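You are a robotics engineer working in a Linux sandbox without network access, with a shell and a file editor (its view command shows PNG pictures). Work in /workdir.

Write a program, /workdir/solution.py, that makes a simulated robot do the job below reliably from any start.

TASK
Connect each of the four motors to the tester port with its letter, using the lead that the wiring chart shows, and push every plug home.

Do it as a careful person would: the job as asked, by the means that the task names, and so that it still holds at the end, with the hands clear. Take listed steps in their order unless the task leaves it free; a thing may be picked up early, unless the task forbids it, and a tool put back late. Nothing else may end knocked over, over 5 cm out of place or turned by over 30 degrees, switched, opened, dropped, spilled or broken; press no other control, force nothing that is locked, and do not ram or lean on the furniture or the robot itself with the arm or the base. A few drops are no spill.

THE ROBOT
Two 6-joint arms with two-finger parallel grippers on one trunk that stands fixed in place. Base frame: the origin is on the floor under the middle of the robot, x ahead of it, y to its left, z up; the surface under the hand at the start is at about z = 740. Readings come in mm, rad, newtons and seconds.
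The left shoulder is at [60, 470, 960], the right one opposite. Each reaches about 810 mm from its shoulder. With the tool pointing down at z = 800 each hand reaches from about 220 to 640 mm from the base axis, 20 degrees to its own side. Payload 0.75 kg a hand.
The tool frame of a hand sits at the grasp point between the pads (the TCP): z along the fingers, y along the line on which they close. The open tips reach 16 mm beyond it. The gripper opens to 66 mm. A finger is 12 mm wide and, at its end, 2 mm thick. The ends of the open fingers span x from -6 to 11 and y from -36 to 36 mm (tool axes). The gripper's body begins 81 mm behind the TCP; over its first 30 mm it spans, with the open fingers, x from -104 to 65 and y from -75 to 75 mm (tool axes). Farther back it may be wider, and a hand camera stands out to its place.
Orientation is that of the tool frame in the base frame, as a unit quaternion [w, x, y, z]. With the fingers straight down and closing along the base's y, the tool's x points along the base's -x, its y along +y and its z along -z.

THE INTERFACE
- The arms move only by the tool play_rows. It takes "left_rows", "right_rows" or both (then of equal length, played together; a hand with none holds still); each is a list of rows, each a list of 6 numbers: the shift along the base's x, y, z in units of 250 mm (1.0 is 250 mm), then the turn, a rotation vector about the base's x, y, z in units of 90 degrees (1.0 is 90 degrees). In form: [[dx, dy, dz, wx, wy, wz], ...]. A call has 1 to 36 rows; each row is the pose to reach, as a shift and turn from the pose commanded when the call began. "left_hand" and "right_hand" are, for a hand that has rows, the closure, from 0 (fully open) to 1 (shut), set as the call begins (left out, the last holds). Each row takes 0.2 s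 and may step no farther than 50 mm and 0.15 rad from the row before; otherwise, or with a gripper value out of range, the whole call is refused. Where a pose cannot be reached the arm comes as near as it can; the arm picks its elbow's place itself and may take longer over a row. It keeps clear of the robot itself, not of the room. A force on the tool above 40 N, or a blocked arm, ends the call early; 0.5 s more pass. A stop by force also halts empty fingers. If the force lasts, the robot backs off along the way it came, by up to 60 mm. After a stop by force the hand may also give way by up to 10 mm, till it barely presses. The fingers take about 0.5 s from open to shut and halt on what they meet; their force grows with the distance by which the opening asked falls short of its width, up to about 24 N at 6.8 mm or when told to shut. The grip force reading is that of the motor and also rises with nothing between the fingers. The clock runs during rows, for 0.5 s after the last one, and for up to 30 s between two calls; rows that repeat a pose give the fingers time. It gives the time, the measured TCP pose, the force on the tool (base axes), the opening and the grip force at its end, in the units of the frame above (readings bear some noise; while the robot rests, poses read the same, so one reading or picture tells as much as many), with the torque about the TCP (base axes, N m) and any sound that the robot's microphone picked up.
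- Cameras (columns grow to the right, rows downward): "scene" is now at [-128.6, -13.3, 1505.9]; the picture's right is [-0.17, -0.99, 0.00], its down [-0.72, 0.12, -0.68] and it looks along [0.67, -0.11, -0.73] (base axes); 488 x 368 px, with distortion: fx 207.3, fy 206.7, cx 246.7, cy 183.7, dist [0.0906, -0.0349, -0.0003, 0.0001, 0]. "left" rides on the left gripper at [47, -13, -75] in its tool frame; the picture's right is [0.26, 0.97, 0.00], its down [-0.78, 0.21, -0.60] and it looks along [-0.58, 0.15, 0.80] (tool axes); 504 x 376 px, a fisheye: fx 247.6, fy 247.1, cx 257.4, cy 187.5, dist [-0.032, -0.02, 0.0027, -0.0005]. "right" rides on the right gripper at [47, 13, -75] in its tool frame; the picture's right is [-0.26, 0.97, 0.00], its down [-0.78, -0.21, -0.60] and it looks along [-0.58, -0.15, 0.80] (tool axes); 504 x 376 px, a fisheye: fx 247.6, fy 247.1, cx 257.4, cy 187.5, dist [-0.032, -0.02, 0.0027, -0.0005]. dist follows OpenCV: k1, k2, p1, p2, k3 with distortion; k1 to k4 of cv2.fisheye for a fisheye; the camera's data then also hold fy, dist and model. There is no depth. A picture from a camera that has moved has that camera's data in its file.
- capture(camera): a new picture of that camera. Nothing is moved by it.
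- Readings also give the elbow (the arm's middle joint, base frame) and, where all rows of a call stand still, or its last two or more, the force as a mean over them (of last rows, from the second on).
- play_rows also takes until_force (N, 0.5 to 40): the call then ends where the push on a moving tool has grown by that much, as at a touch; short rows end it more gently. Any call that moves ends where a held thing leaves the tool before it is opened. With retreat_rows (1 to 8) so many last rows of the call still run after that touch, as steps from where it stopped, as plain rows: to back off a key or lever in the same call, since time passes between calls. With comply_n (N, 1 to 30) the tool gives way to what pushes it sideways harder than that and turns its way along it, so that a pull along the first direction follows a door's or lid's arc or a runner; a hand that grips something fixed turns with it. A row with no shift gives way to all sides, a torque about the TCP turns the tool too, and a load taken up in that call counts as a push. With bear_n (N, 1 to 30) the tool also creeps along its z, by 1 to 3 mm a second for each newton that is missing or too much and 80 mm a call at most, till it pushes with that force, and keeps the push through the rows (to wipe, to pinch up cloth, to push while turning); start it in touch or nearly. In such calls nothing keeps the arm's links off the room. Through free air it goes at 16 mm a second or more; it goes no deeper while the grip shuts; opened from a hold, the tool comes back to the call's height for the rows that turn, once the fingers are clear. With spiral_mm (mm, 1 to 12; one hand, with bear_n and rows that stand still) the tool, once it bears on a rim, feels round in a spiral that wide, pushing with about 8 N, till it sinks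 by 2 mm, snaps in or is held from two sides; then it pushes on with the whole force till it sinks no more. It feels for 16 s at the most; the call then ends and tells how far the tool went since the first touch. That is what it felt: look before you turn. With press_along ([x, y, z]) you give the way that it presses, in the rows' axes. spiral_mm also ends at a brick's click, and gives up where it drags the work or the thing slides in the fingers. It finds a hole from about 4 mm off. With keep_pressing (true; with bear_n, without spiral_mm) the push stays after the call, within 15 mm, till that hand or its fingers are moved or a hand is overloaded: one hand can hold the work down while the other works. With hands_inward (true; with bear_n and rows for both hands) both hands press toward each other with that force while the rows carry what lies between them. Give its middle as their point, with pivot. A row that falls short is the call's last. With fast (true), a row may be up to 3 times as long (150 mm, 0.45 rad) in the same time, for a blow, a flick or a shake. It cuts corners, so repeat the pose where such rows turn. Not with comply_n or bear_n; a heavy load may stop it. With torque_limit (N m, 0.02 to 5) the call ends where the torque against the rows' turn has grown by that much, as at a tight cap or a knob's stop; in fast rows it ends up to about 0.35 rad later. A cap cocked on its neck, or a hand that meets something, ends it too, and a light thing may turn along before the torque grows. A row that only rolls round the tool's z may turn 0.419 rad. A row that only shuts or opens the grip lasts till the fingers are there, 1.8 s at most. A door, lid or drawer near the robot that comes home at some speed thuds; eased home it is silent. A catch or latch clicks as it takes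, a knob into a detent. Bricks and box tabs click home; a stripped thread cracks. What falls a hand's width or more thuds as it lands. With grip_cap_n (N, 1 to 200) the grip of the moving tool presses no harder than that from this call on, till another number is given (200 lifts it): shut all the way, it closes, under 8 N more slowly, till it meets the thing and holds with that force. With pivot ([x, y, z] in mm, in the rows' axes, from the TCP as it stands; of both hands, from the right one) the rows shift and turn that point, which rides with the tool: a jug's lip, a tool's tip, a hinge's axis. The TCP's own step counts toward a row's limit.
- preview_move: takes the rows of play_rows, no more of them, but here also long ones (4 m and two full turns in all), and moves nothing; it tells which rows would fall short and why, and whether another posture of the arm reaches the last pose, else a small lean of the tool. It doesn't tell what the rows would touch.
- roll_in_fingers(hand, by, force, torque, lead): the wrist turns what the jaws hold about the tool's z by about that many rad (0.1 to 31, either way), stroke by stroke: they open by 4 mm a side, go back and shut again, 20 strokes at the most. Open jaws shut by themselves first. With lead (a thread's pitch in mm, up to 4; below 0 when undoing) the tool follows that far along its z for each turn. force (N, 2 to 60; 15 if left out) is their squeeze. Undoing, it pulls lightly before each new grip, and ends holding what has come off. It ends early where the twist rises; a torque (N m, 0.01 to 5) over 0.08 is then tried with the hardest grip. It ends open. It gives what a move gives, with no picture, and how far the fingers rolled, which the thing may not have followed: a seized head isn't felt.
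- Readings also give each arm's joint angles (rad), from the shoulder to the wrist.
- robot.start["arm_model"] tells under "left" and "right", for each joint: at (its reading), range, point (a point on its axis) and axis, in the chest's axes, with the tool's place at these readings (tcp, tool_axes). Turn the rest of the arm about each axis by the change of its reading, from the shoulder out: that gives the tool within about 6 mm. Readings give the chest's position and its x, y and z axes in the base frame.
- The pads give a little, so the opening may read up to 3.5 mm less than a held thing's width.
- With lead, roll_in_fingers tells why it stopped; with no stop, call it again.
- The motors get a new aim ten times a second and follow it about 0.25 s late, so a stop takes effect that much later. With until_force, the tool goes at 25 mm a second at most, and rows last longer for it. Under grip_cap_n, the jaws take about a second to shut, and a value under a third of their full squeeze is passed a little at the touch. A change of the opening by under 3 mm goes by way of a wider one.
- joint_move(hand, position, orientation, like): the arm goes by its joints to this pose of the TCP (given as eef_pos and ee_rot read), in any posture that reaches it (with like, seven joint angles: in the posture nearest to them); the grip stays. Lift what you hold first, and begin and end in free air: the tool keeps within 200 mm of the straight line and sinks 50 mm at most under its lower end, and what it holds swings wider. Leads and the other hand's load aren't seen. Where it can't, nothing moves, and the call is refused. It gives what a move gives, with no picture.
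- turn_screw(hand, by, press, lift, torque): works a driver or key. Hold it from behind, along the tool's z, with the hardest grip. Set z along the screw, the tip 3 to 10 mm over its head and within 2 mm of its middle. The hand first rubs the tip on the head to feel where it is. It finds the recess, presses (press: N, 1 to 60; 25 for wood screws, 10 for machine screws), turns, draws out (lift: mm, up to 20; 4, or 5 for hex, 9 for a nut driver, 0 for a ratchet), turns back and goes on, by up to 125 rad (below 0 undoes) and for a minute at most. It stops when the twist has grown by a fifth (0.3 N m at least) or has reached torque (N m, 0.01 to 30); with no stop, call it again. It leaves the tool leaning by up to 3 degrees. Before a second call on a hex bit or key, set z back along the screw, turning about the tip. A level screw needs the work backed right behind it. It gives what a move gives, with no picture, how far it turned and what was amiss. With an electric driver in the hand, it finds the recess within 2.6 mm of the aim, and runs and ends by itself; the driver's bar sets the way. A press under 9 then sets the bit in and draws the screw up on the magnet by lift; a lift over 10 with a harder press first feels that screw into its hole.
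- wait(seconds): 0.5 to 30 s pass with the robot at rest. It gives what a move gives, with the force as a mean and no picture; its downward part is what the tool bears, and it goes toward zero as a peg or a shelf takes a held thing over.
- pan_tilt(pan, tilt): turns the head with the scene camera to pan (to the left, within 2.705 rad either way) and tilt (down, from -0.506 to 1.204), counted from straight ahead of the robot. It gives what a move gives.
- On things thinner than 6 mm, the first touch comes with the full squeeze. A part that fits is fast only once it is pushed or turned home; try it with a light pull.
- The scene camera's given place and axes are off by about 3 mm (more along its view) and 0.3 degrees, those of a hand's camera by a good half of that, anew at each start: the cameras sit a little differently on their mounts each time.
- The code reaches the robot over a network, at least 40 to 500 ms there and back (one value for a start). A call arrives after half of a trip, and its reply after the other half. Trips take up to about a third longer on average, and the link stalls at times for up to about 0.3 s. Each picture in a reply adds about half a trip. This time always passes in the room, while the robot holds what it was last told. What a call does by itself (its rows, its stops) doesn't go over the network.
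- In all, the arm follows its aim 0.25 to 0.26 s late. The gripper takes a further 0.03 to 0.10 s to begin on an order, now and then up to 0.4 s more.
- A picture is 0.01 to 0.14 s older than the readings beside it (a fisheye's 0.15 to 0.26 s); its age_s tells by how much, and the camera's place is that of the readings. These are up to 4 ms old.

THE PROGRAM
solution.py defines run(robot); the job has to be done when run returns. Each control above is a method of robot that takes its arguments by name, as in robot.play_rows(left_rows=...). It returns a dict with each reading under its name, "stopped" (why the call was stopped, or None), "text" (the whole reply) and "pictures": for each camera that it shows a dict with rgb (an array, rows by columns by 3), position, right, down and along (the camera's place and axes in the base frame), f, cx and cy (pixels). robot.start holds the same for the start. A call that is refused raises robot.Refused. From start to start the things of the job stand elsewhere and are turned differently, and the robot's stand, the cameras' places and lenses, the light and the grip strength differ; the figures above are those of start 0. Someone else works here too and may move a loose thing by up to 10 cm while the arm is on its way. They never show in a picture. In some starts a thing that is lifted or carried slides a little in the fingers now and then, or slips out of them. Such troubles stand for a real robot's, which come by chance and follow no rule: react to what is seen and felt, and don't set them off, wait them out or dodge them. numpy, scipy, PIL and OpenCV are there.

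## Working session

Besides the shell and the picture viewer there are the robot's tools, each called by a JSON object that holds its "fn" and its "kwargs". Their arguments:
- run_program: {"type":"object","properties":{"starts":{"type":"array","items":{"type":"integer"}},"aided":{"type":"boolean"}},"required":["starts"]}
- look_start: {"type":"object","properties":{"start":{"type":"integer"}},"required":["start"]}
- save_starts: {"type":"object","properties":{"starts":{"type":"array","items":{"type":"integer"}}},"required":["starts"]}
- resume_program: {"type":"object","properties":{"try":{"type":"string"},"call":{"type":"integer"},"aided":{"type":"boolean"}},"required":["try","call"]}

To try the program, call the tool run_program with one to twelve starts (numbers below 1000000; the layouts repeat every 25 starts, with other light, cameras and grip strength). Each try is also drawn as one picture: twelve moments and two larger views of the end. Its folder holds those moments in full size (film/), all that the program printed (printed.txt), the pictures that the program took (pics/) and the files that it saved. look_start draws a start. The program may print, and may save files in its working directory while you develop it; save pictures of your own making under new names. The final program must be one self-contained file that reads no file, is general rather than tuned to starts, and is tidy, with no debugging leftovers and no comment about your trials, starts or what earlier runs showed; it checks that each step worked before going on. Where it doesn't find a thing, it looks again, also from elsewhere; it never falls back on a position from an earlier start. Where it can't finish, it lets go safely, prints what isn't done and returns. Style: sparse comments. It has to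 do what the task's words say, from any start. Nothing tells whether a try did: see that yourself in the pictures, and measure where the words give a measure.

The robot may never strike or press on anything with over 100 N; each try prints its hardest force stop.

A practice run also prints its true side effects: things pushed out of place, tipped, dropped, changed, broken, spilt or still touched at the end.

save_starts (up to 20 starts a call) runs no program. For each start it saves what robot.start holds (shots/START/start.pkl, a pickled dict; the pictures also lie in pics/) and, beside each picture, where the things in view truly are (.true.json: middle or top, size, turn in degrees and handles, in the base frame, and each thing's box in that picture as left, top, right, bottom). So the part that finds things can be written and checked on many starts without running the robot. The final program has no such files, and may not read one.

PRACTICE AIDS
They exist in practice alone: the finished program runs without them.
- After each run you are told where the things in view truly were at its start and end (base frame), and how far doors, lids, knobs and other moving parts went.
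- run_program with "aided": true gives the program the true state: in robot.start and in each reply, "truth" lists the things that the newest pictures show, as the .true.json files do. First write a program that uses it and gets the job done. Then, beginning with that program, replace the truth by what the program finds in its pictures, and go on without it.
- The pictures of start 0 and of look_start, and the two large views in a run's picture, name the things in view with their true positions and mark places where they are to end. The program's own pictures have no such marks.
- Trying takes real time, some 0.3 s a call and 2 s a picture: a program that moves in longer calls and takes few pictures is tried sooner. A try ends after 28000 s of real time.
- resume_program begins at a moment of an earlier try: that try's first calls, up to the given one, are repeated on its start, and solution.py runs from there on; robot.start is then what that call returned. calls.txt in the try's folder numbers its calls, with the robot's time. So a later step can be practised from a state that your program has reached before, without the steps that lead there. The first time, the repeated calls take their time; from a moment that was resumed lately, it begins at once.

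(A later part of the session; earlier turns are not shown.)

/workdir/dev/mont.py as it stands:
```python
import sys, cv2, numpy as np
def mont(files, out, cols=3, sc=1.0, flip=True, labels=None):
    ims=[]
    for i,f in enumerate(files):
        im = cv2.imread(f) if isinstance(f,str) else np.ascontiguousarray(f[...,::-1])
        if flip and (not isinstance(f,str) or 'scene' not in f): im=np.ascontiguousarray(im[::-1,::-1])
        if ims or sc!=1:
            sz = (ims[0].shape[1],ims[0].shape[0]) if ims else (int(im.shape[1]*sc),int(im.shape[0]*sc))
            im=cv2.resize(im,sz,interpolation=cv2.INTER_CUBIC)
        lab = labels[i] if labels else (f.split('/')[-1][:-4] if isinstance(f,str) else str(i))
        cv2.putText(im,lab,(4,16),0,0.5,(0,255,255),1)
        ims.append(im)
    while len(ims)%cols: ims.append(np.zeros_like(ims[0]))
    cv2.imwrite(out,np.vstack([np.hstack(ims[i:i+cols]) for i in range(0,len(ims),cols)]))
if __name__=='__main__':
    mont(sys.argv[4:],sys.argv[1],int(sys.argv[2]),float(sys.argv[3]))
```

View /workdir/v/m.png

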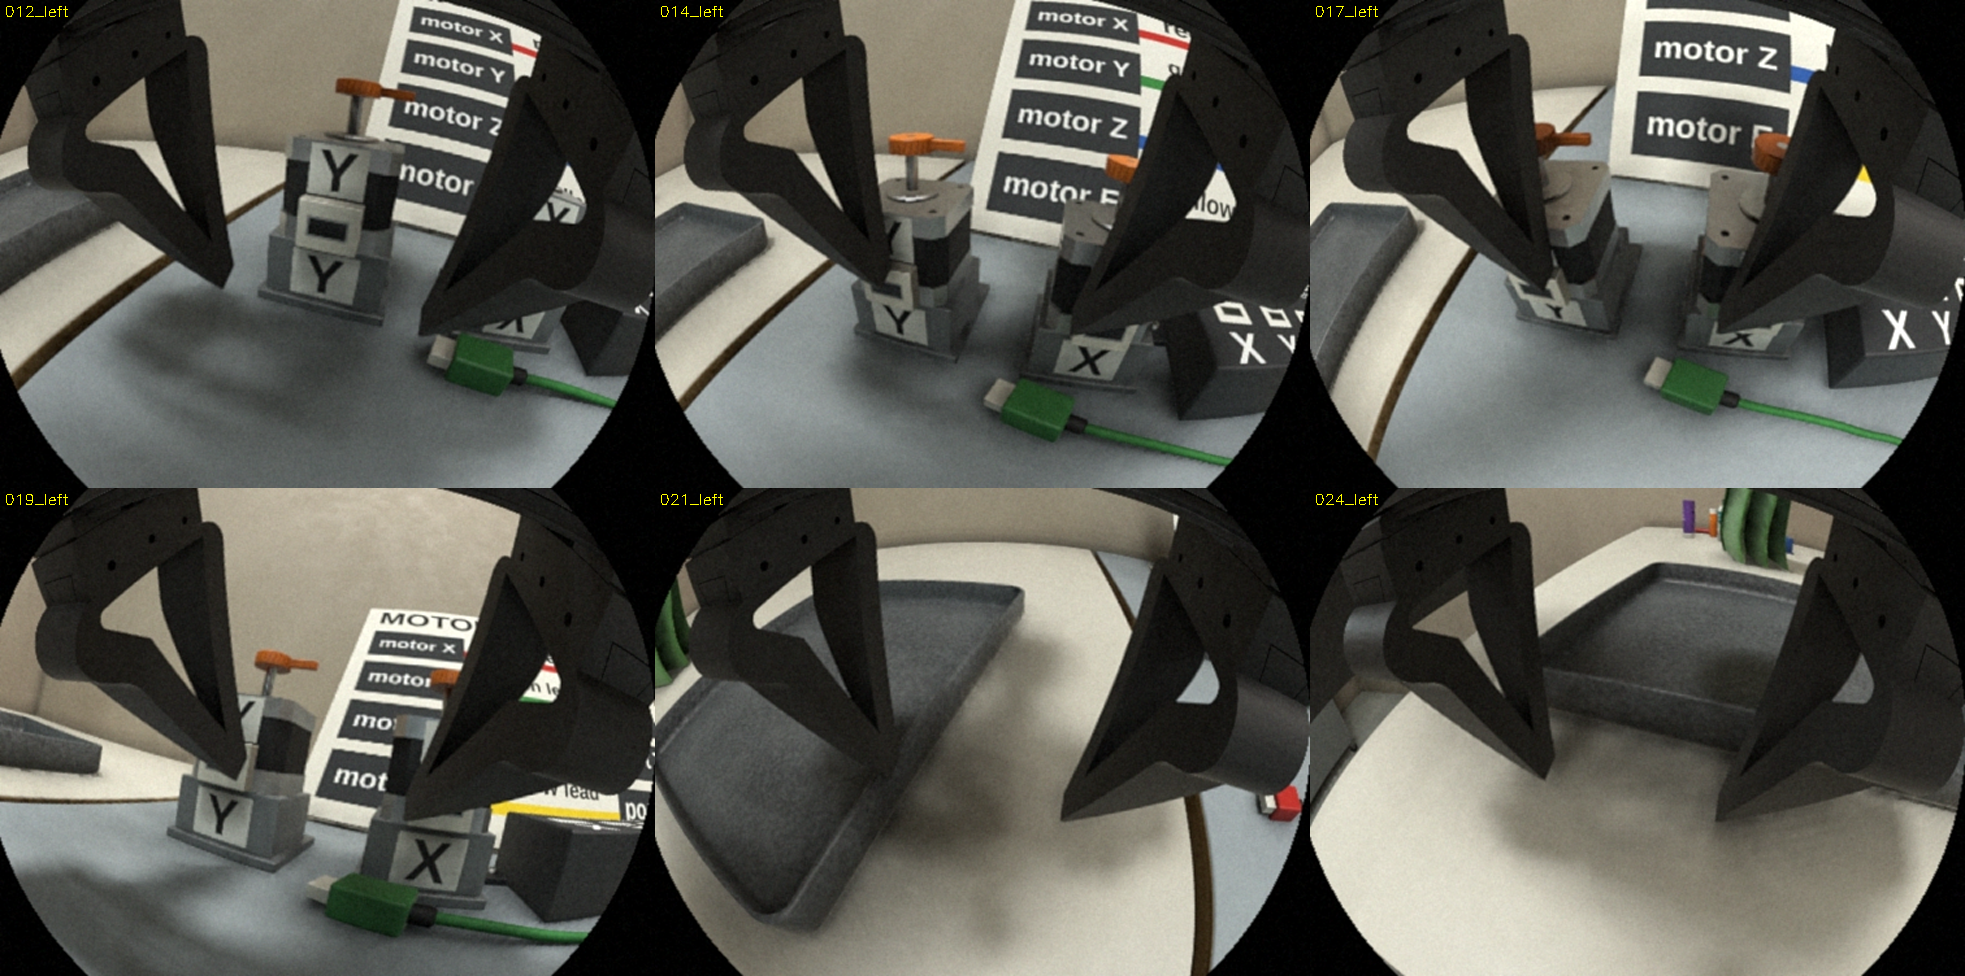

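View /workdir/runs/003_start0/film.png

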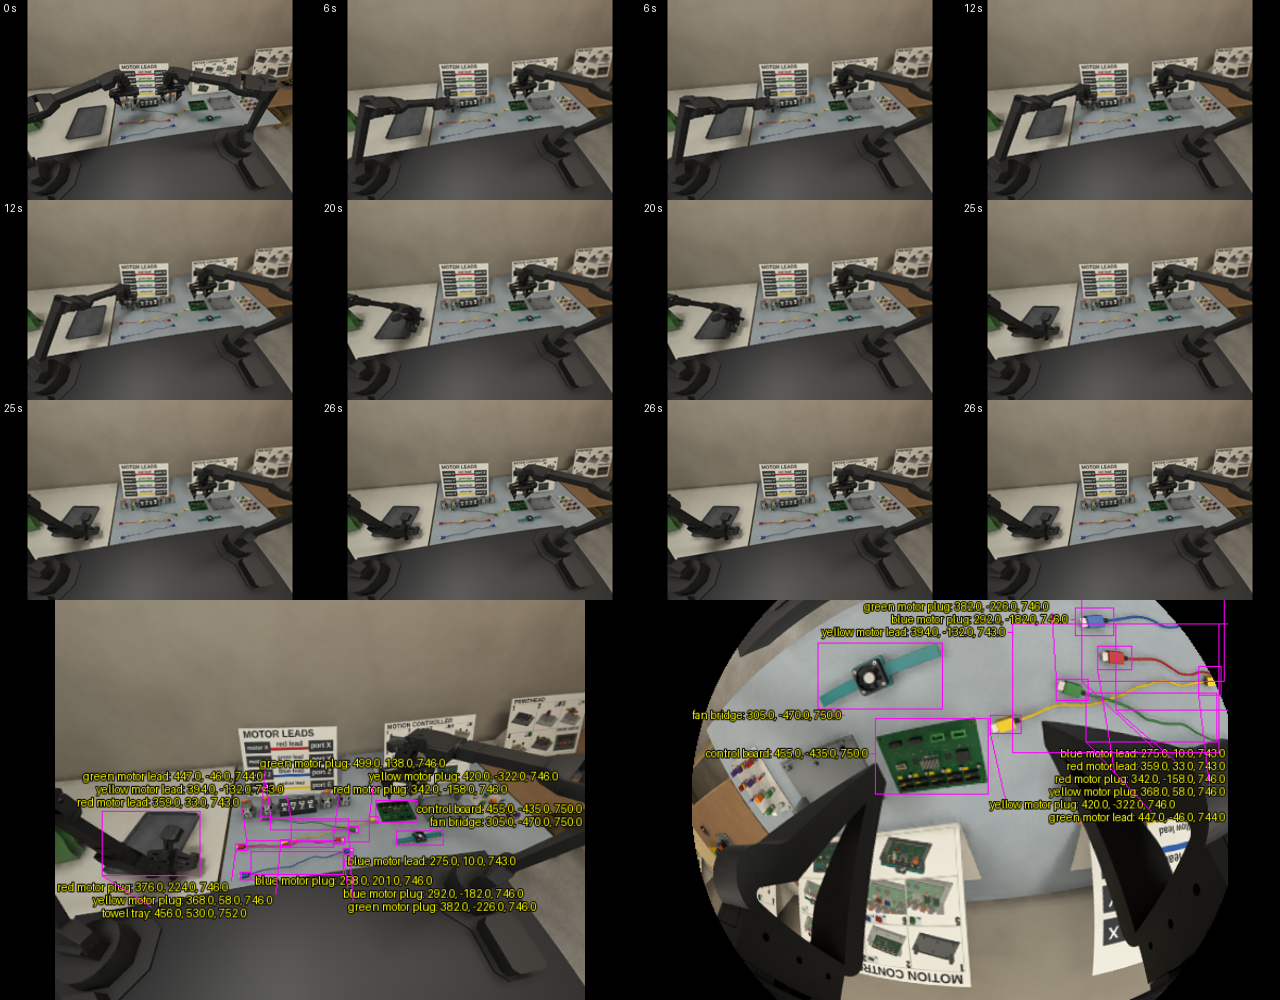

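```bash
cd /workdir; cat > dev/base.py <<'EOF'
import numpy as np, pickle, time, cv2
from scipy.spatial.transform import Rotation as Rot

DOWN = np.diag([-1.0, 1.0, -1.0])

def quat(q):
    return Rot.from_quat([q[1], q[2], q[3], q[0]]).as_matrix()

def rv(v):
    return Rot.from_rotvec(v).as_matrix()

def logr(R):
    return Rot.from_matrix(R).as_rotvec()

def tool(yaw=0, pitch=0, roll=0):
    """pitch>0: the fingers point ahead"""
    return rv([0, 0, np.radians(yaw)]) @ rv([0, -np.radians(pitch), 0]) @ DOWN @ rv([0, 0, np.radians(roll)])

class Arm:
    def __init__(s, robot, side):
        s.robot, s.side = robot, side
        s.take(robot.start)
        s.cp, s.cR = s.p.copy(), s.R.copy()
    def take(s, r):
        s.r = r
        s.p = np.array(r[s.side + '_eef_pos'], float)
        s.R = quat(r[s.side + '_ee_rot'])
        s.F = np.array(r[s.side + '_contact_force'], float)
        s.q = np.array(r[s.side + '_joint angles'], float)
        s.opening = r[s.side + '_opening']
    def rows(s, p, R, step=40, hold=1):
        d = np.array(p, float) - s.cp
        w = logr(R @ s.cR.T)
        n = int(max(1, np.ceil(np.linalg.norm(d) / step), np.ceil(np.linalg.norm(w) / 0.14)))
        rows = [list(np.r_[d / 250, w / (np.pi / 2)] * (i + 1) / n) for i in range(n)]
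        rows += [rows[-1]] * hold
        return [[float(x) for x in q] for q in rows]
    def go(s, p, R=None, step=40, hold=1, **kw):
        R = s.cR if R is None else R
        if 'hand' in kw:
            kw[s.side + '_hand'] = kw.pop('hand')
        r = s.robot.play_rows(**{s.side + '_rows': s.rows(p, R, step, hold)}, **kw)
        s.take(r)
        s.cp, s.cR = np.array(p, float), R
        if r['stopped']:
            print('STOP', r['stopped'])
            if 'measured one' in r['stopped']:
                s.cp, s.cR = s.p.copy(), s.R.copy()
        return r
    def snap(s, log, tag='', cam=None):
        cam = cam or s.side
        r = s.robot.capture(camera=cam)
        log.append(dict(tag=tag, cam=cam, side=s.side, pic=r['pictures'][cam], truth=r.get('truth'), p=s.p, R=s.R, q=s.q, cp=s.cp, cR=s.cR, F=s.F, r={k: v for k, v in s.r.items() if k not in ('pictures', 'truth')}))
        pickle.dump(log, open('log.pkl', 'wb'))
        return log[-1]
    def show(s, tag=''):
        print(tag, 'p', s.p, 'err', (s.p - s.cp).round(1), np.degrees(logr(s.R @ s.cR.T)).round(1), 'F', s.F, 'q', s.q.round(2), 'op', s.opening, 't', s.r['time_s'])
EOF
cat dev/base.py > solution.py; cat >> solution.py <<'EOF'

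def run(robot):
    L = Arm(robot, 'left'); Rr = Arm(robot, 'right')
    log = []
    Rr.go([320, -400, 1000], tool())
    L.go([320, 400, 1000], tool())
    robot.pan_tilt(pan=0, tilt=0.85)
    L.snap(log, 'scene', 'scene')
    for p, yaw, pitch in [([400,190,830],0,25),([440,190,800],0,30),([440,120,800],0,30),([440,150,830],-20,30),([440,80,830],20,30),([440,20,850],0,20),([470,0,870],0,0),([440,-60,830],-20,30)]:
        L.go(p, tool(yaw, pitch), hold=2); L.show()
        L.snap(log, 'rig')
    L.go([400,50,900], tool(0,20))
    L.go([400,50,900], tool(0,30,90)); L.show('roll90')
    r = robot.preview_move(left_rows=L.rows([400,50,900], tool(0,45,179))); print(r['text'])
    L.go([400,50,900], tool(0,20))
    L.go([400,50,900], tool(0,30,-90)); L.show('roll-90')
    r = robot.preview_move(left_rows=L.rows([400,50,900], tool(0,45,-179))); print(r['text'])
    L.go([400,50,900], tool(0,20))
    L.go([380,150,900], tool(0,0), hand=0.7)
    Rr.go([380,-150,950], tool(90,50), hold=2); Rr.show()
    Rr.snap(log,'view')
    L.go([380,150,900], tool(-90,0))
    Rr.snap(log,'view')
    L.go([380,150,900], tool(0,0), hand=0)
    L.go([320, 400, 1000], tool())
    Rr.go([400,-150,900], tool(0,20))
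    for p, yaw, pitch in [([400,-190,830],0,25),([440,-190,800],0,30),([440,-120,800],0,30),([440,-150,830],20,30),([440,-80,830],-20,30),([440,-20,850],0,20),([470,0,870],0,0),([440,60,830],20,30)]:
        Rr.go(p, tool(yaw, pitch), hold=2); Rr.show()
        Rr.snap(log, 'rig')
EOF
```

```text
(no output)
```

{"fn": "run_program", "kwargs": {"starts": [0], "aided": true}}

```text
start 0: the program ran to its end; ended at 66 s after 51 calls; force stops 0; side effects: none; picture: runs/004_start0/film.png
truly, at the start (base frame, mm): blue motor lead middle [275.0, 10.0, 743.0]; blue motor plug middle [258.0, 201.0, 746.0], turned 5.0 degrees; blue motor plug middle [292.0, -182.0, 746.0], turned -175.0 degrees; red motor lead middle [359.0, 33.0, 743.0]; red motor plug middle [376.0, 224.0, 746.0], turned -5.0 degrees; red motor plug middle [342.0, -158.0, 746.0], turned 175.0 degrees; yellow motor lead middle [394.0, -132.0, 743.0]; yellow motor plug middle [368.0, 58.0, 746.0], turned 8.0 degrees; yellow motor plug middle [420.0, -322.0, 746.0], turned -172.0 degrees; green motor lead middle [447.0, -46.0, 744.0]; green motor plug middle [499.0, 138.0, 746.0], turned -14.0 degrees; green motor plug middle [382.0, -226.0, 746.0], turned 156.0 degrees; control board middle [455.0, -435.0, 750.0], turned -93.0 degrees; fan bridge middle [305.0, -470.0, 750.0], turned -87.0 degrees; wiring chart middle [720.0, -5.0, 873.0], turned -96.0 degrees; towel tray middle [440.0, 455.0, 752.0], turned -90.0 degrees
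truly, at the end (base frame, mm): blue motor lead middle [275.0, 10.0, 743.0]; blue motor plug middle [258.0, 201.0, 746.0], turned 5.0 degrees; blue motor plug middle [292.0, -182.0, 746.0], turned -175.0 degrees; red motor lead middle [359.0, 33.0, 743.0]; red motor plug middle [376.0, 224.0, 746.0], turned -5.0 degrees; red motor plug middle [342.0, -158.0, 746.0], turned 175.0 degrees; yellow motor lead middle [394.0, -132.0, 743.0]; yellow motor plug middle [368.0, 58.0, 746.0], turned 8.0 degrees; yellow motor plug middle [420.0, -322.0, 746.0], turned -172.0 degrees; green motor lead middle [447.0, -46.0, 744.0]; green motor plug middle [499.0, 138.0, 746.0], turned -14.0 degrees; green motor plug middle [382.0, -226.0, 746.0], turned 156.0 degrees; towel tray middle [440.0, 455.0, 752.0], turned -90.0 degrees; wiring chart middle [720.0, -5.0, 873.0], turned -96.0 degrees
rr [-2.5  3.2 -7.4] [ 0.4  0.9 -0.2] F [ 4.4 -5.6 -2.3] q [ 0.78  0.45  0.    1.87 -0.55  0.4   0.89] op 65.9 t 13.4
 p [438.1  83.7 829.8] err [-1.9  3.7 -0.2] [ 0.2 -0.2 -0.6] F [-4.3  6.2  0.4] q [ 0.98  0.72  0.    1.34 -0.61  1.02  1.62] op 65.9 t 15.5
 p [435.8  22.9 847.8] err [-4.2  2.9 -2.2] [-0.  -0.1 -0.5] F [-5.3  7.8  0.6] q [ 0.97  0.8   0.    1.09 -0.32  1.08  1.09] op 65.9 t 17.2
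 p [458.1   8.6 858.8] err [-11.9   8.6 -11.2] [ 0.2 -5.7 -0.1] F [-4.   5.   0.5] q [ 0.88  1.16  0.    0.3  -0.08  1.62  0.88] op 65.9 t 18.6
 p [426.8 -49.6 804.2] err [-13.2  10.4 -25.8] [-0.9 -4.5 -0.6] F [  5.3 -10.8  -3. ] q [ 1.08  0.92  0.    1.08 -0.58  0.76  1.06] op 65.9 t 20.8
roll90 p [388.2  57.2 883.7] err [-11.8   7.2 -16.3] [-4.   2.1 -3.3] F [ 4.3 -7.2 -2.4] q [ 1.03  0.49  0.    1.56 -0.51  0.82 -0.28] op 65.9 t 25.7
every row is in reach
roll-90 p [390.1  60.1 894.2] err [-9.9 10.1 -5.8] [ 6.6 -0.4  3.1] F [-3.1  5.8  0.2] q [ 1.09  0.58  0.    1.38 -0.59  1.12  2.92] op 65.9 t 32.1
left hand would fall short: row 2, 3, 4, 5, 6, 7, 8, 9, 10, 11, 12, 13 (row 2: joint 6 at its end (1 is at the shoulder); short by 1.0 mm and 0.122 rad; another posture of the arm reaches the last pose)
 p [ 378.3 -152.9  950.8] err [-1.7 -2.9  0.8] [-0.2  1.4  0.4] F [-5.  -1.9  0.5] q [ 0.47  0.18  0.    1.98  1.09  0.89 -1.78] op 65.9 t 40.4
 p [ 399.2 -189.8  837. ] err [-0.8  0.2  7. ] [ 0.4 -0.5  0.3] F [0.2 0.8 2.5] q [ 0.83  0.35  0.    1.98 -0.6   0.59  1.29] op 65.9 t 54.0
 p [ 435.8 -193.7  801.5] err [-4.2 -3.7  1.5] [-0.1  0.1  0.1] F [-3.1 -3.1  1.9] q [ 0.79  0.48  0.    1.93 -0.84  0.49  1.49] op 65.9 t 55.6
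 p [ 437.4 -123.3  800.6] err [-2.6 -3.3  0.6] [ 0.  -0.1  0.4] F [-3.8 -4.8  1.1] q [ 0.9   0.6   0.    1.7  -0.73  0.62  1.44] op 65.9 t 57.1
 p [ 437.7 -152.1  822.1] err [-2.3 -2.1 -7.9] [-0.8  0.9  0. ] F [ 5.3  5.9 -2.6] q [ 0.78  0.46  0.    1.87 -0.55  0.41  0.89] op 65.9 t 58.8
 p [436.1 -84.3 829.4] err [-3.9 -4.3 -0.6] [-0.3 -0.   0.7] F [-3.8 -6.8  1.4] q [ 0.98  0.72  0.    1.35 -0.61  1.02  1.62] op 65.9 t 60.9
 p [435.8 -22.  849.3] err [-4.2 -2.  -0.7] [-0.   0.1  0.2] F [-5.6 -8.3 -0.2] q [ 0.97  0.8   0.    1.07 -0.32  1.09  1.09] op 65.9 t 62.6
 p [460.   -9.6 861.9] err [-10.   -9.6  -8.1] [-0.3 -6.  -0.2] F [-2.3 -3.2  1.8] q [ 0.88  1.18  0.    0.25 -0.08  1.65  0.88] op 65.9 t 64.0
 p [426.2  49.2 804.9] err [-13.8 -10.8 -25.1] [ 0.6 -4.4  0.2] F [ 6.2 11.2 -3. ] q [ 1.08  0.92  0.    1.08 -0.59  0.77  1.07] op 65.9 t 66.1
```

```bash
cd /workdir; ls runs
```

```text
002_start1
003_start0
004_start0
```

```bash
cd /workdir; python3 - <<'EOF'
import pickle,sys
sys.path.insert(0,'dev')
from mont import mont
L=pickle.load(open('runs/004_start0/log.pkl','rb'))
for i,l in enumerate(L): print(i,l['tag'],l['cam'],l['p'])
print(L[7]['r']['text'][-900:])
mont([L[i]['pic']['rgb'] for i in [6,7,9,10]],'v/m.png',2,2)
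EOF
```

```text
0 scene scene [ 321.9  398.9 1004.7]
1 rig left [394.6 193.1 831.8]
2 rig left [436.3 192.7 801.2]
3 rig left [435.8 123.9 799.8]
4 rig left [437.5 153.2 822.6]
5 rig left [438.1  83.7 829.8]
6 rig left [435.8  22.9 847.8]
7 rig left [458.1   8.6 858.8]
8 rig left [426.8 -49.6 804.2]
9 view right [ 378.3 -152.9  950.8]
10 view right [ 378.3 -152.9  950.8]
11 rig right [ 399.2 -189.8  837. ]
12 rig right [ 435.8 -193.7  801.5]
13 rig right [ 437.4 -123.3  800.6]
14 rig right [ 437.7 -152.1  822.1]
15 rig right [436.1 -84.3 829.4]
16 rig right [435.8 -22.  849.3]
17 rig right [460.   -9.6 861.9]
18 rig right [426.2  49.2 804.9]
858.8]
left_ee_rot: [0.05, 0.001, 0.999, 0.002]
left_contact_force: [-4.0, 5.0, 0.5]
left_moment: [-0.06, -0.11, 0.01]
left_opening: 65.9
left_grasp_force: 0.1
left_joint angles: [0.885, 1.162, 0.0, 0.298, -0.08, 1.62, 0.876]
left_elbow: [248.9, 239.1, 1024.9]
left hand out of reach, approached as far as the arm can: row 3 (row 3: joint 2 at its end (1 is at the shoulder); short by 13.0 mm and 0.105 rad)
right_eef_pos: [318.5, -400.3, 1002.6]
right_ee_rot: [-0.004, 0.001, 1.0, 0.003]
right_contact_force: [2.3, 0.6, 0.2]
right_moment: [-0.09, 0.05, 0.03]
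right_opening: 65.9
right_grasp_force: 0.2
right_joint angles: [0.258, -0.274, 0.0, 2.056, 0.007, 1.368, 0.258]
right_elbow: [37.1, -476.1, 1265.0]
left joints allow a turn about the tool's z of: [3.84, -2.094]
chest position: [0.1, -0.0, 960.1]
chest axes: [[1.0, 0.0, 0.0], [0.0, 1.0, 0.0], [0.0, 0.0, 1.0]]
head pan, tilt: [0.002, 0.848]
```

View /workdir/v/m.png

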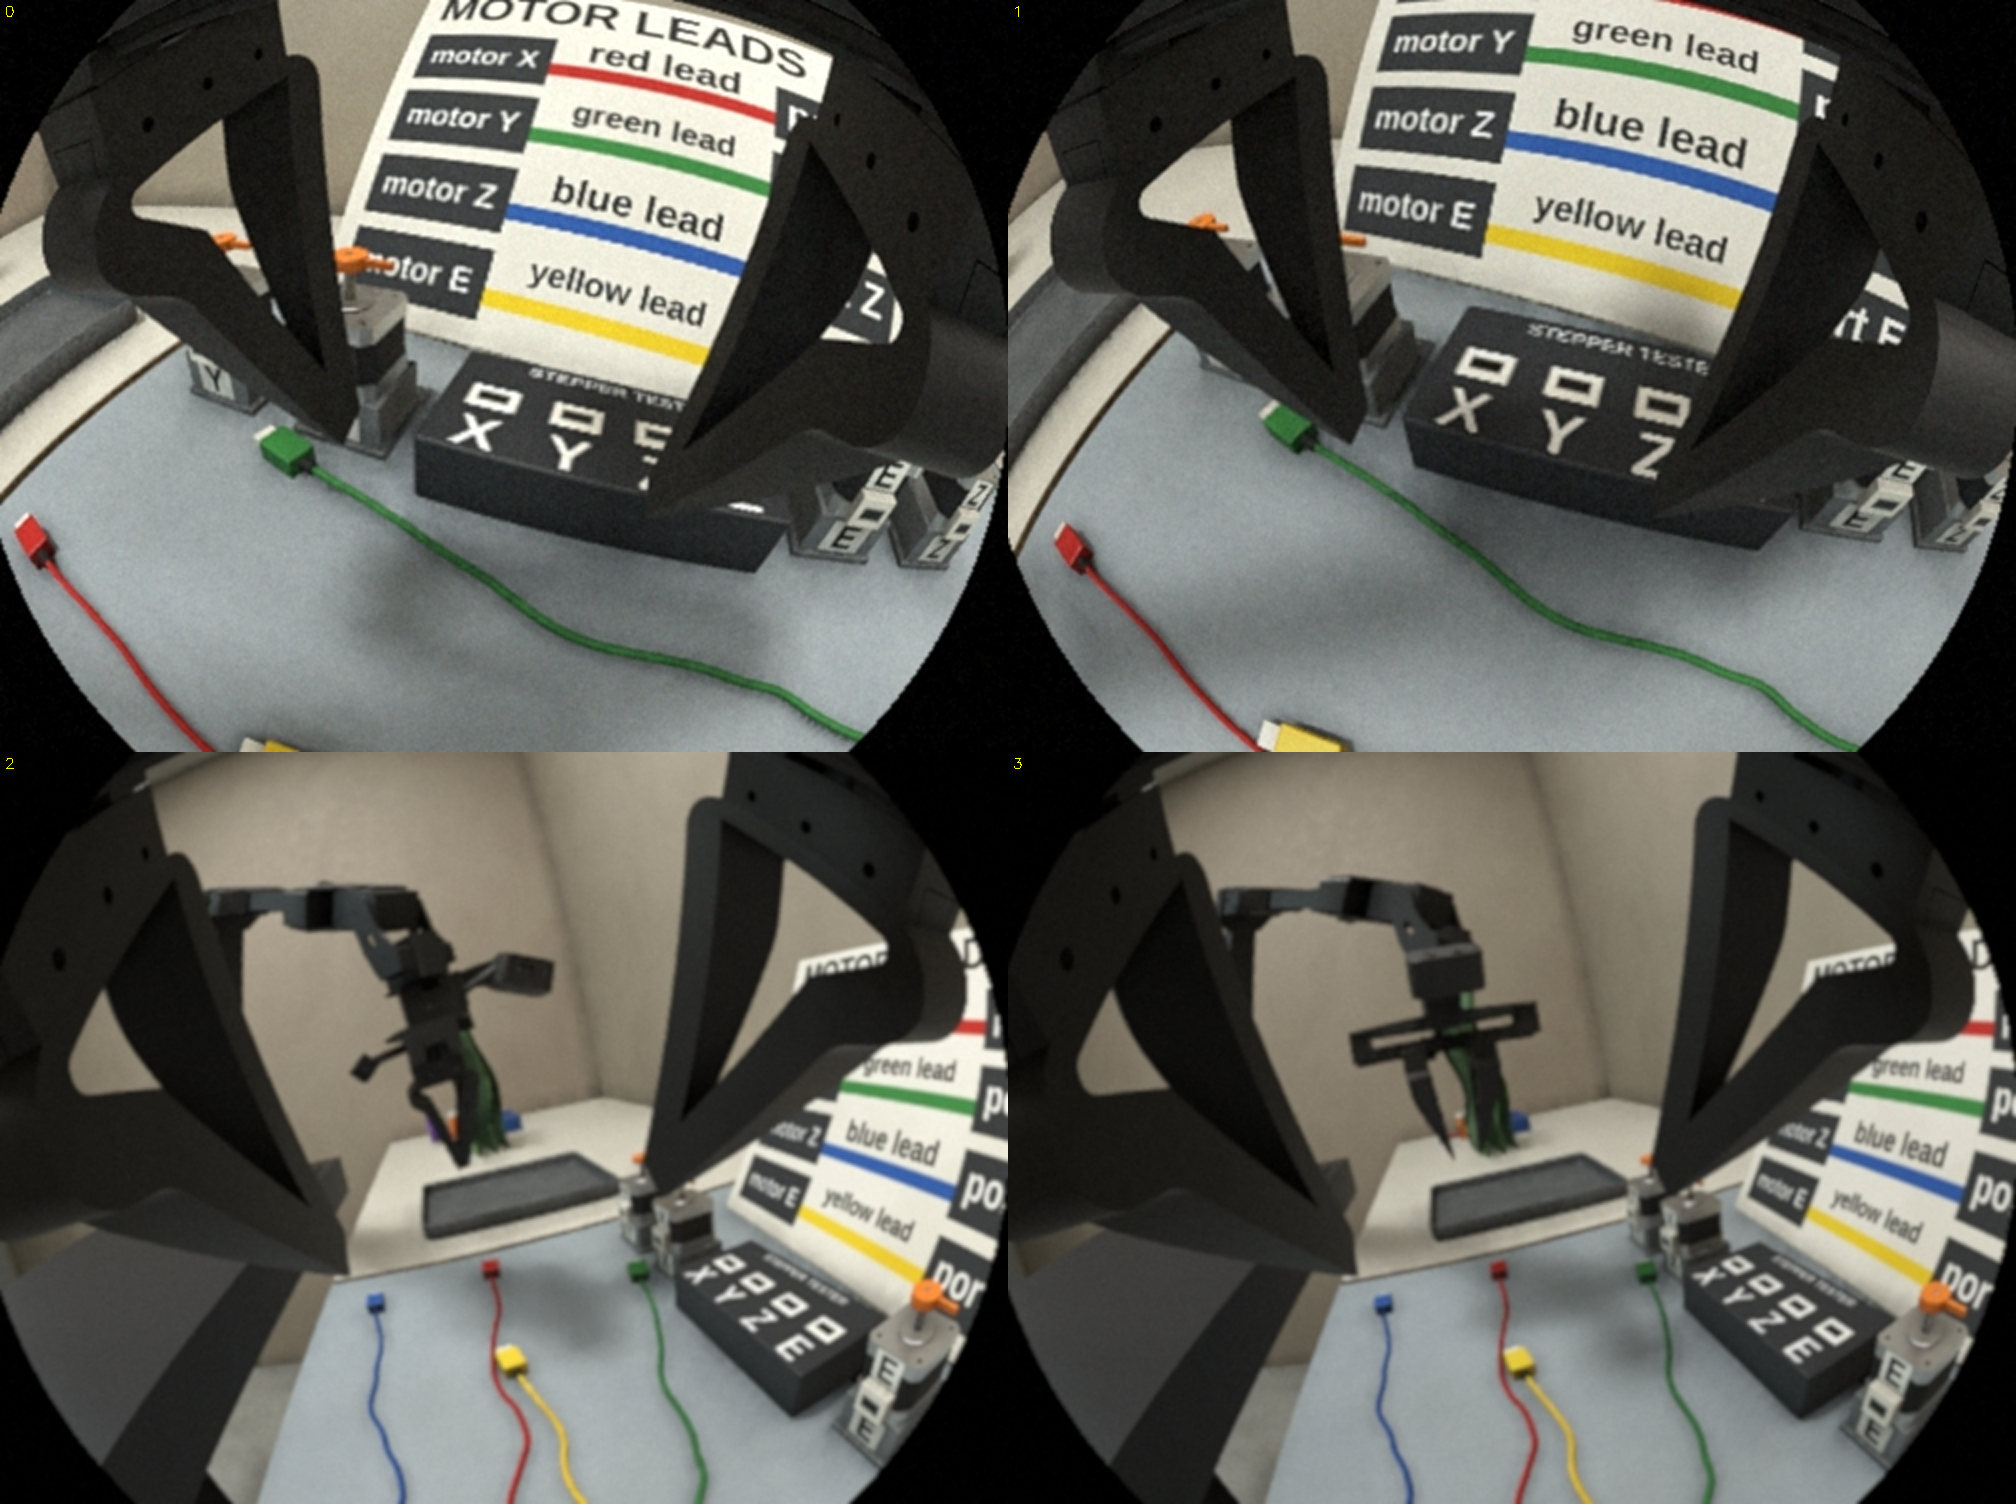

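```bash
cd /workdir; cat > dev/cam.py <<'EOF'
import numpy as np, cv2
class Cam:
    def __init__(s, pic):
        s.rgb = np.asarray(pic['rgb'])
        s.p = np.array(pic['position'], float)
        R = np.array([pic['right'], pic['down'], pic['along']], float).T
        u, _, vt = np.linalg.svd(R); s.R = u @ vt
        s.f = np.array([pic['f'], pic.get('fy', pic['f'])]); s.c = np.array([pic['cx'], pic['cy']])
        s.k = np.array(pic['dist'], float); s.fish = pic['model'] == 'fisheye'
    def pix(s, P):
        P = np.asarray(P, float)
        if s.fish:
            r = np.maximum(np.hypot(P[..., 0], P[..., 1]), 1e-9)
            t = np.arctan2(r, P[..., 2]); t2 = np.minimum(t, 1.4) ** 2; k = s.k
            d = t * (1 + t2 * (k[0] + t2 * (k[1] + t2 * (k[2] + t2 * k[3]))))
            return P[..., :2] * (d / r)[..., None] * s.f + s.c
        x, y = P[..., 0] / P[..., 2], P[..., 1] / P[..., 2]
        k1, k2, p1, p2, k3 = s.k; r2 = x * x + y * y
        g = 1 + r2 * (k1 + r2 * (k2 + r2 * k3))
        return np.stack([x * g + 2 * p1 * x * y + p2 * (r2 + 2 * x * x), y * g + p1 * (r2 + 2 * y * y) + 2 * p2 * x * y], -1) * s.f + s.c
    def ray(s, uv):
        uv = np.asarray(uv, float); m = (uv - s.c) / s.f
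        if s.fish:
            d = np.maximum(np.linalg.norm(m, axis=-1), 1e-9); t = d.copy(); k = s.k
            for _ in range(12):
                t2 = np.minimum(t, 1.4) ** 2
                t = d / (1 + t2 * (k[0] + t2 * (k[1] + t2 * (k[2] + t2 * k[3]))))
            return np.concatenate([m * (np.sin(t) / d)[..., None], np.cos(t)[..., None]], -1)
        v = np.concatenate([m, np.ones(m.shape[:-1] + (1,))], -1)
        for _ in range(20):
            v[..., :2] += 0.8 * (uv - s.pix(v)) / s.f
        return v / np.linalg.norm(v, axis=-1, keepdims=True)
    def proj(s, P):
        return s.pix((np.asarray(P, float) - s.p) @ s.R)
    def hit(s, uv, val, axis=2):
        d = s.ray(uv) @ s.R.T
        return s.p + d * ((val - s.p[axis]) / d[..., axis])[..., None]
    def ortho(s, origin, ex, ey, w, h, img=None):
        j, i = np.meshgrid(np.arange(w), np.arange(h))
        P = np.asarray(origin, float) + j[..., None] * np.asarray(ex, float) + i[..., None] * np.asarray(ey, float)
        uv = s.proj(P).astype(np.float32)
        return cv2.remap(s.rgb if img is None else img, uv[..., 0], uv[..., 1], cv2.INTER_CUBIC)
def grid(im, x0, dx, y0, dy, step):
    im = np.ascontiguousarray(im).copy(); h, w = im.shape[:2]
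    xs = x0 + dx * np.array([0, w]); ys = y0 + dy * np.array([0, h])
    for v in np.arange(np.ceil(min(xs) / step) * step, max(xs), step):
        j = int(round((v - x0) / dx)); im[::4, min(j, w - 1)] = (0, 255, 255); cv2.putText(im, '%g' % v, (j + 2, 10), 0, 0.35, (255, 255, 0), 1)
    for v in np.arange(np.ceil(min(ys) / step) * step, max(ys), step):
        i = int(round((v - y0) / dy)); im[min(i, h - 1), ::4] = (0, 255, 255); cv2.putText(im, '%g' % v, (2, i - 2), 0, 0.35, (255, 255, 0), 1)
    return im
EOF
python3 - <<'EOF'
import pickle,sys
sys.path.insert(0,'dev')
from cam import *
L=pickle.load(open('runs/004_start0/log.pkl','rb'))
c=Cam(L[0]['pic'])
a=grid(c.ortho([700,350,740],[0,-.7,0],[-.7,0,0],1000,700),350,-.7,700,-.7,50)
c=Cam(L[9]['pic'])
g=lambda im:(255*(im/255.)**0.55).astype(np.uint8)
b=grid(g(c.ortho([260,150,1140],[.5,0,0],[0,0,-.5],500,700)),260,.5,1140,-.5,20)
c=Cam(L[10]['pic'])
d=grid(g(c.ortho([260,150,1140],[.5,0,0],[0,0,-.5],500,700)),260,.5,1140,-.5,20)
cv2.imwrite('v/m.png',np.hstack([a,b,d])[...,::-1])
print(L[9]['r']['left_eef_pos'],L[9]['r']['left_ee_rot'])
EOF
```

```text
[369.0, 154.2, 889.0] [0.049, 0.001, 0.999, 0.002]
```

View /workdir/v/m.png

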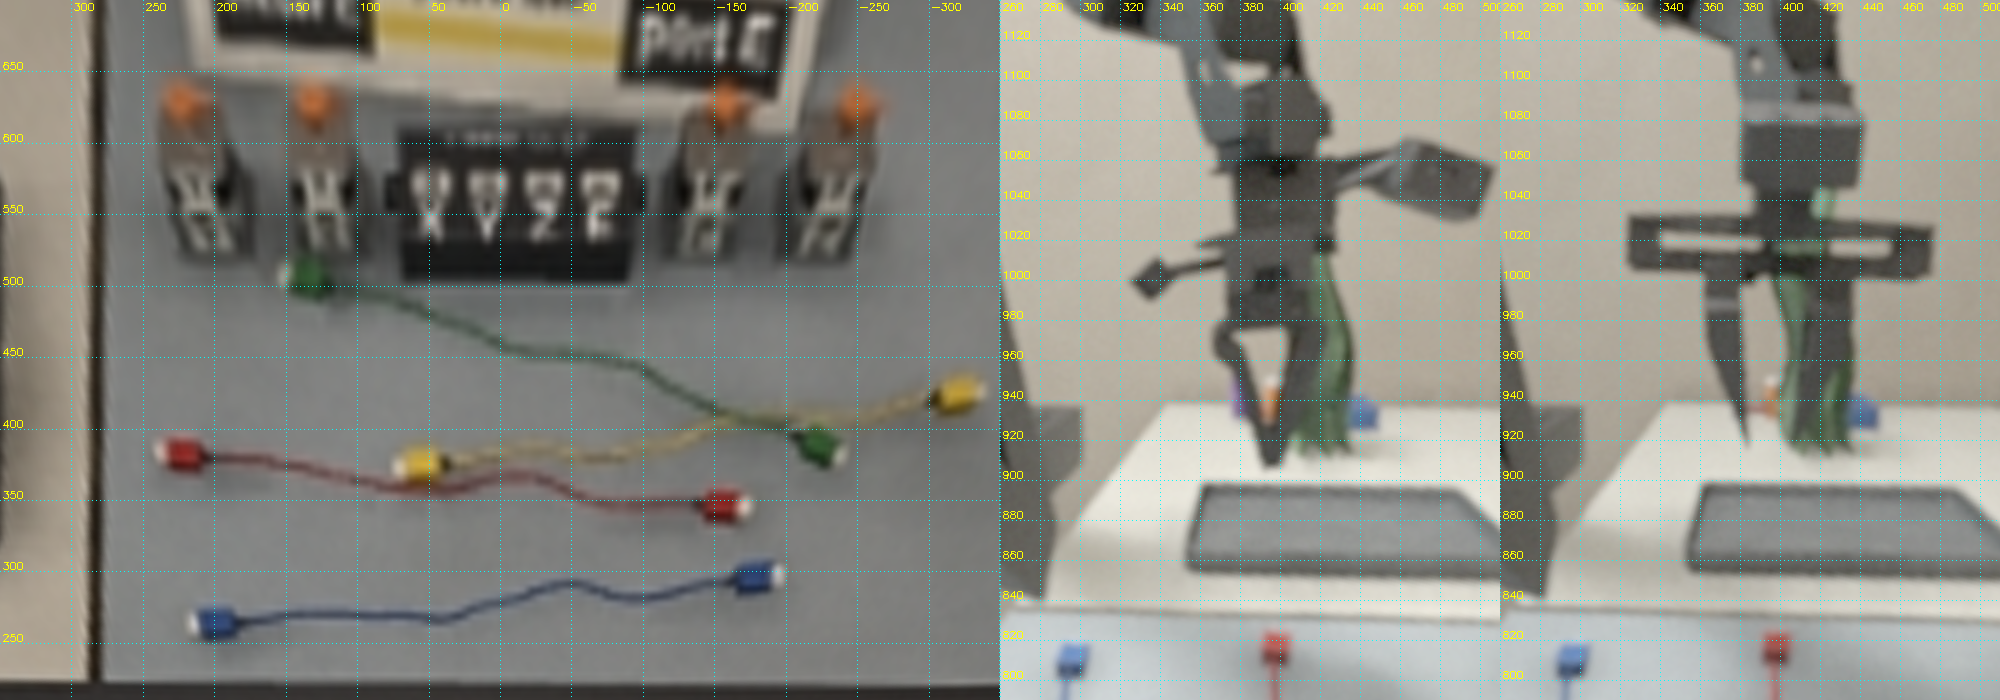

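```bash
cd /workdir
python3 - <<'EOF'
import pickle,sys
sys.path.insert(0,'dev')
from cam import *
L=pickle.load(open('runs/004_start0/log.pkl','rb'))
L0=pickle.load(open('runs/003_start0/log.pkl','rb'))
def crop(rgb,x0,y0,w,h,k):
    im=cv2.resize(rgb[y0:y0+h,x0:x0+w],None,fx=k,fy=k,interpolation=cv2.INTER_CUBIC)
    im=(255*(im/255.)**0.7).astype(np.uint8)
    return im[::-1,::-1]
a=crop(L0[1]['pictures']['left']['rgb'],40,30,360,200,5)
b=crop(L0[3]['pictures']['left']['rgb'],150,70,180,200,5)
c=crop(L0[2]['pictures']['left']['rgb'],150,65,180,200,5)
cv2.imwrite('v/m.png',np.vstack([a,np.hstack([b,c])])[...,::-1])
EOF
```

```text
(no output)
```

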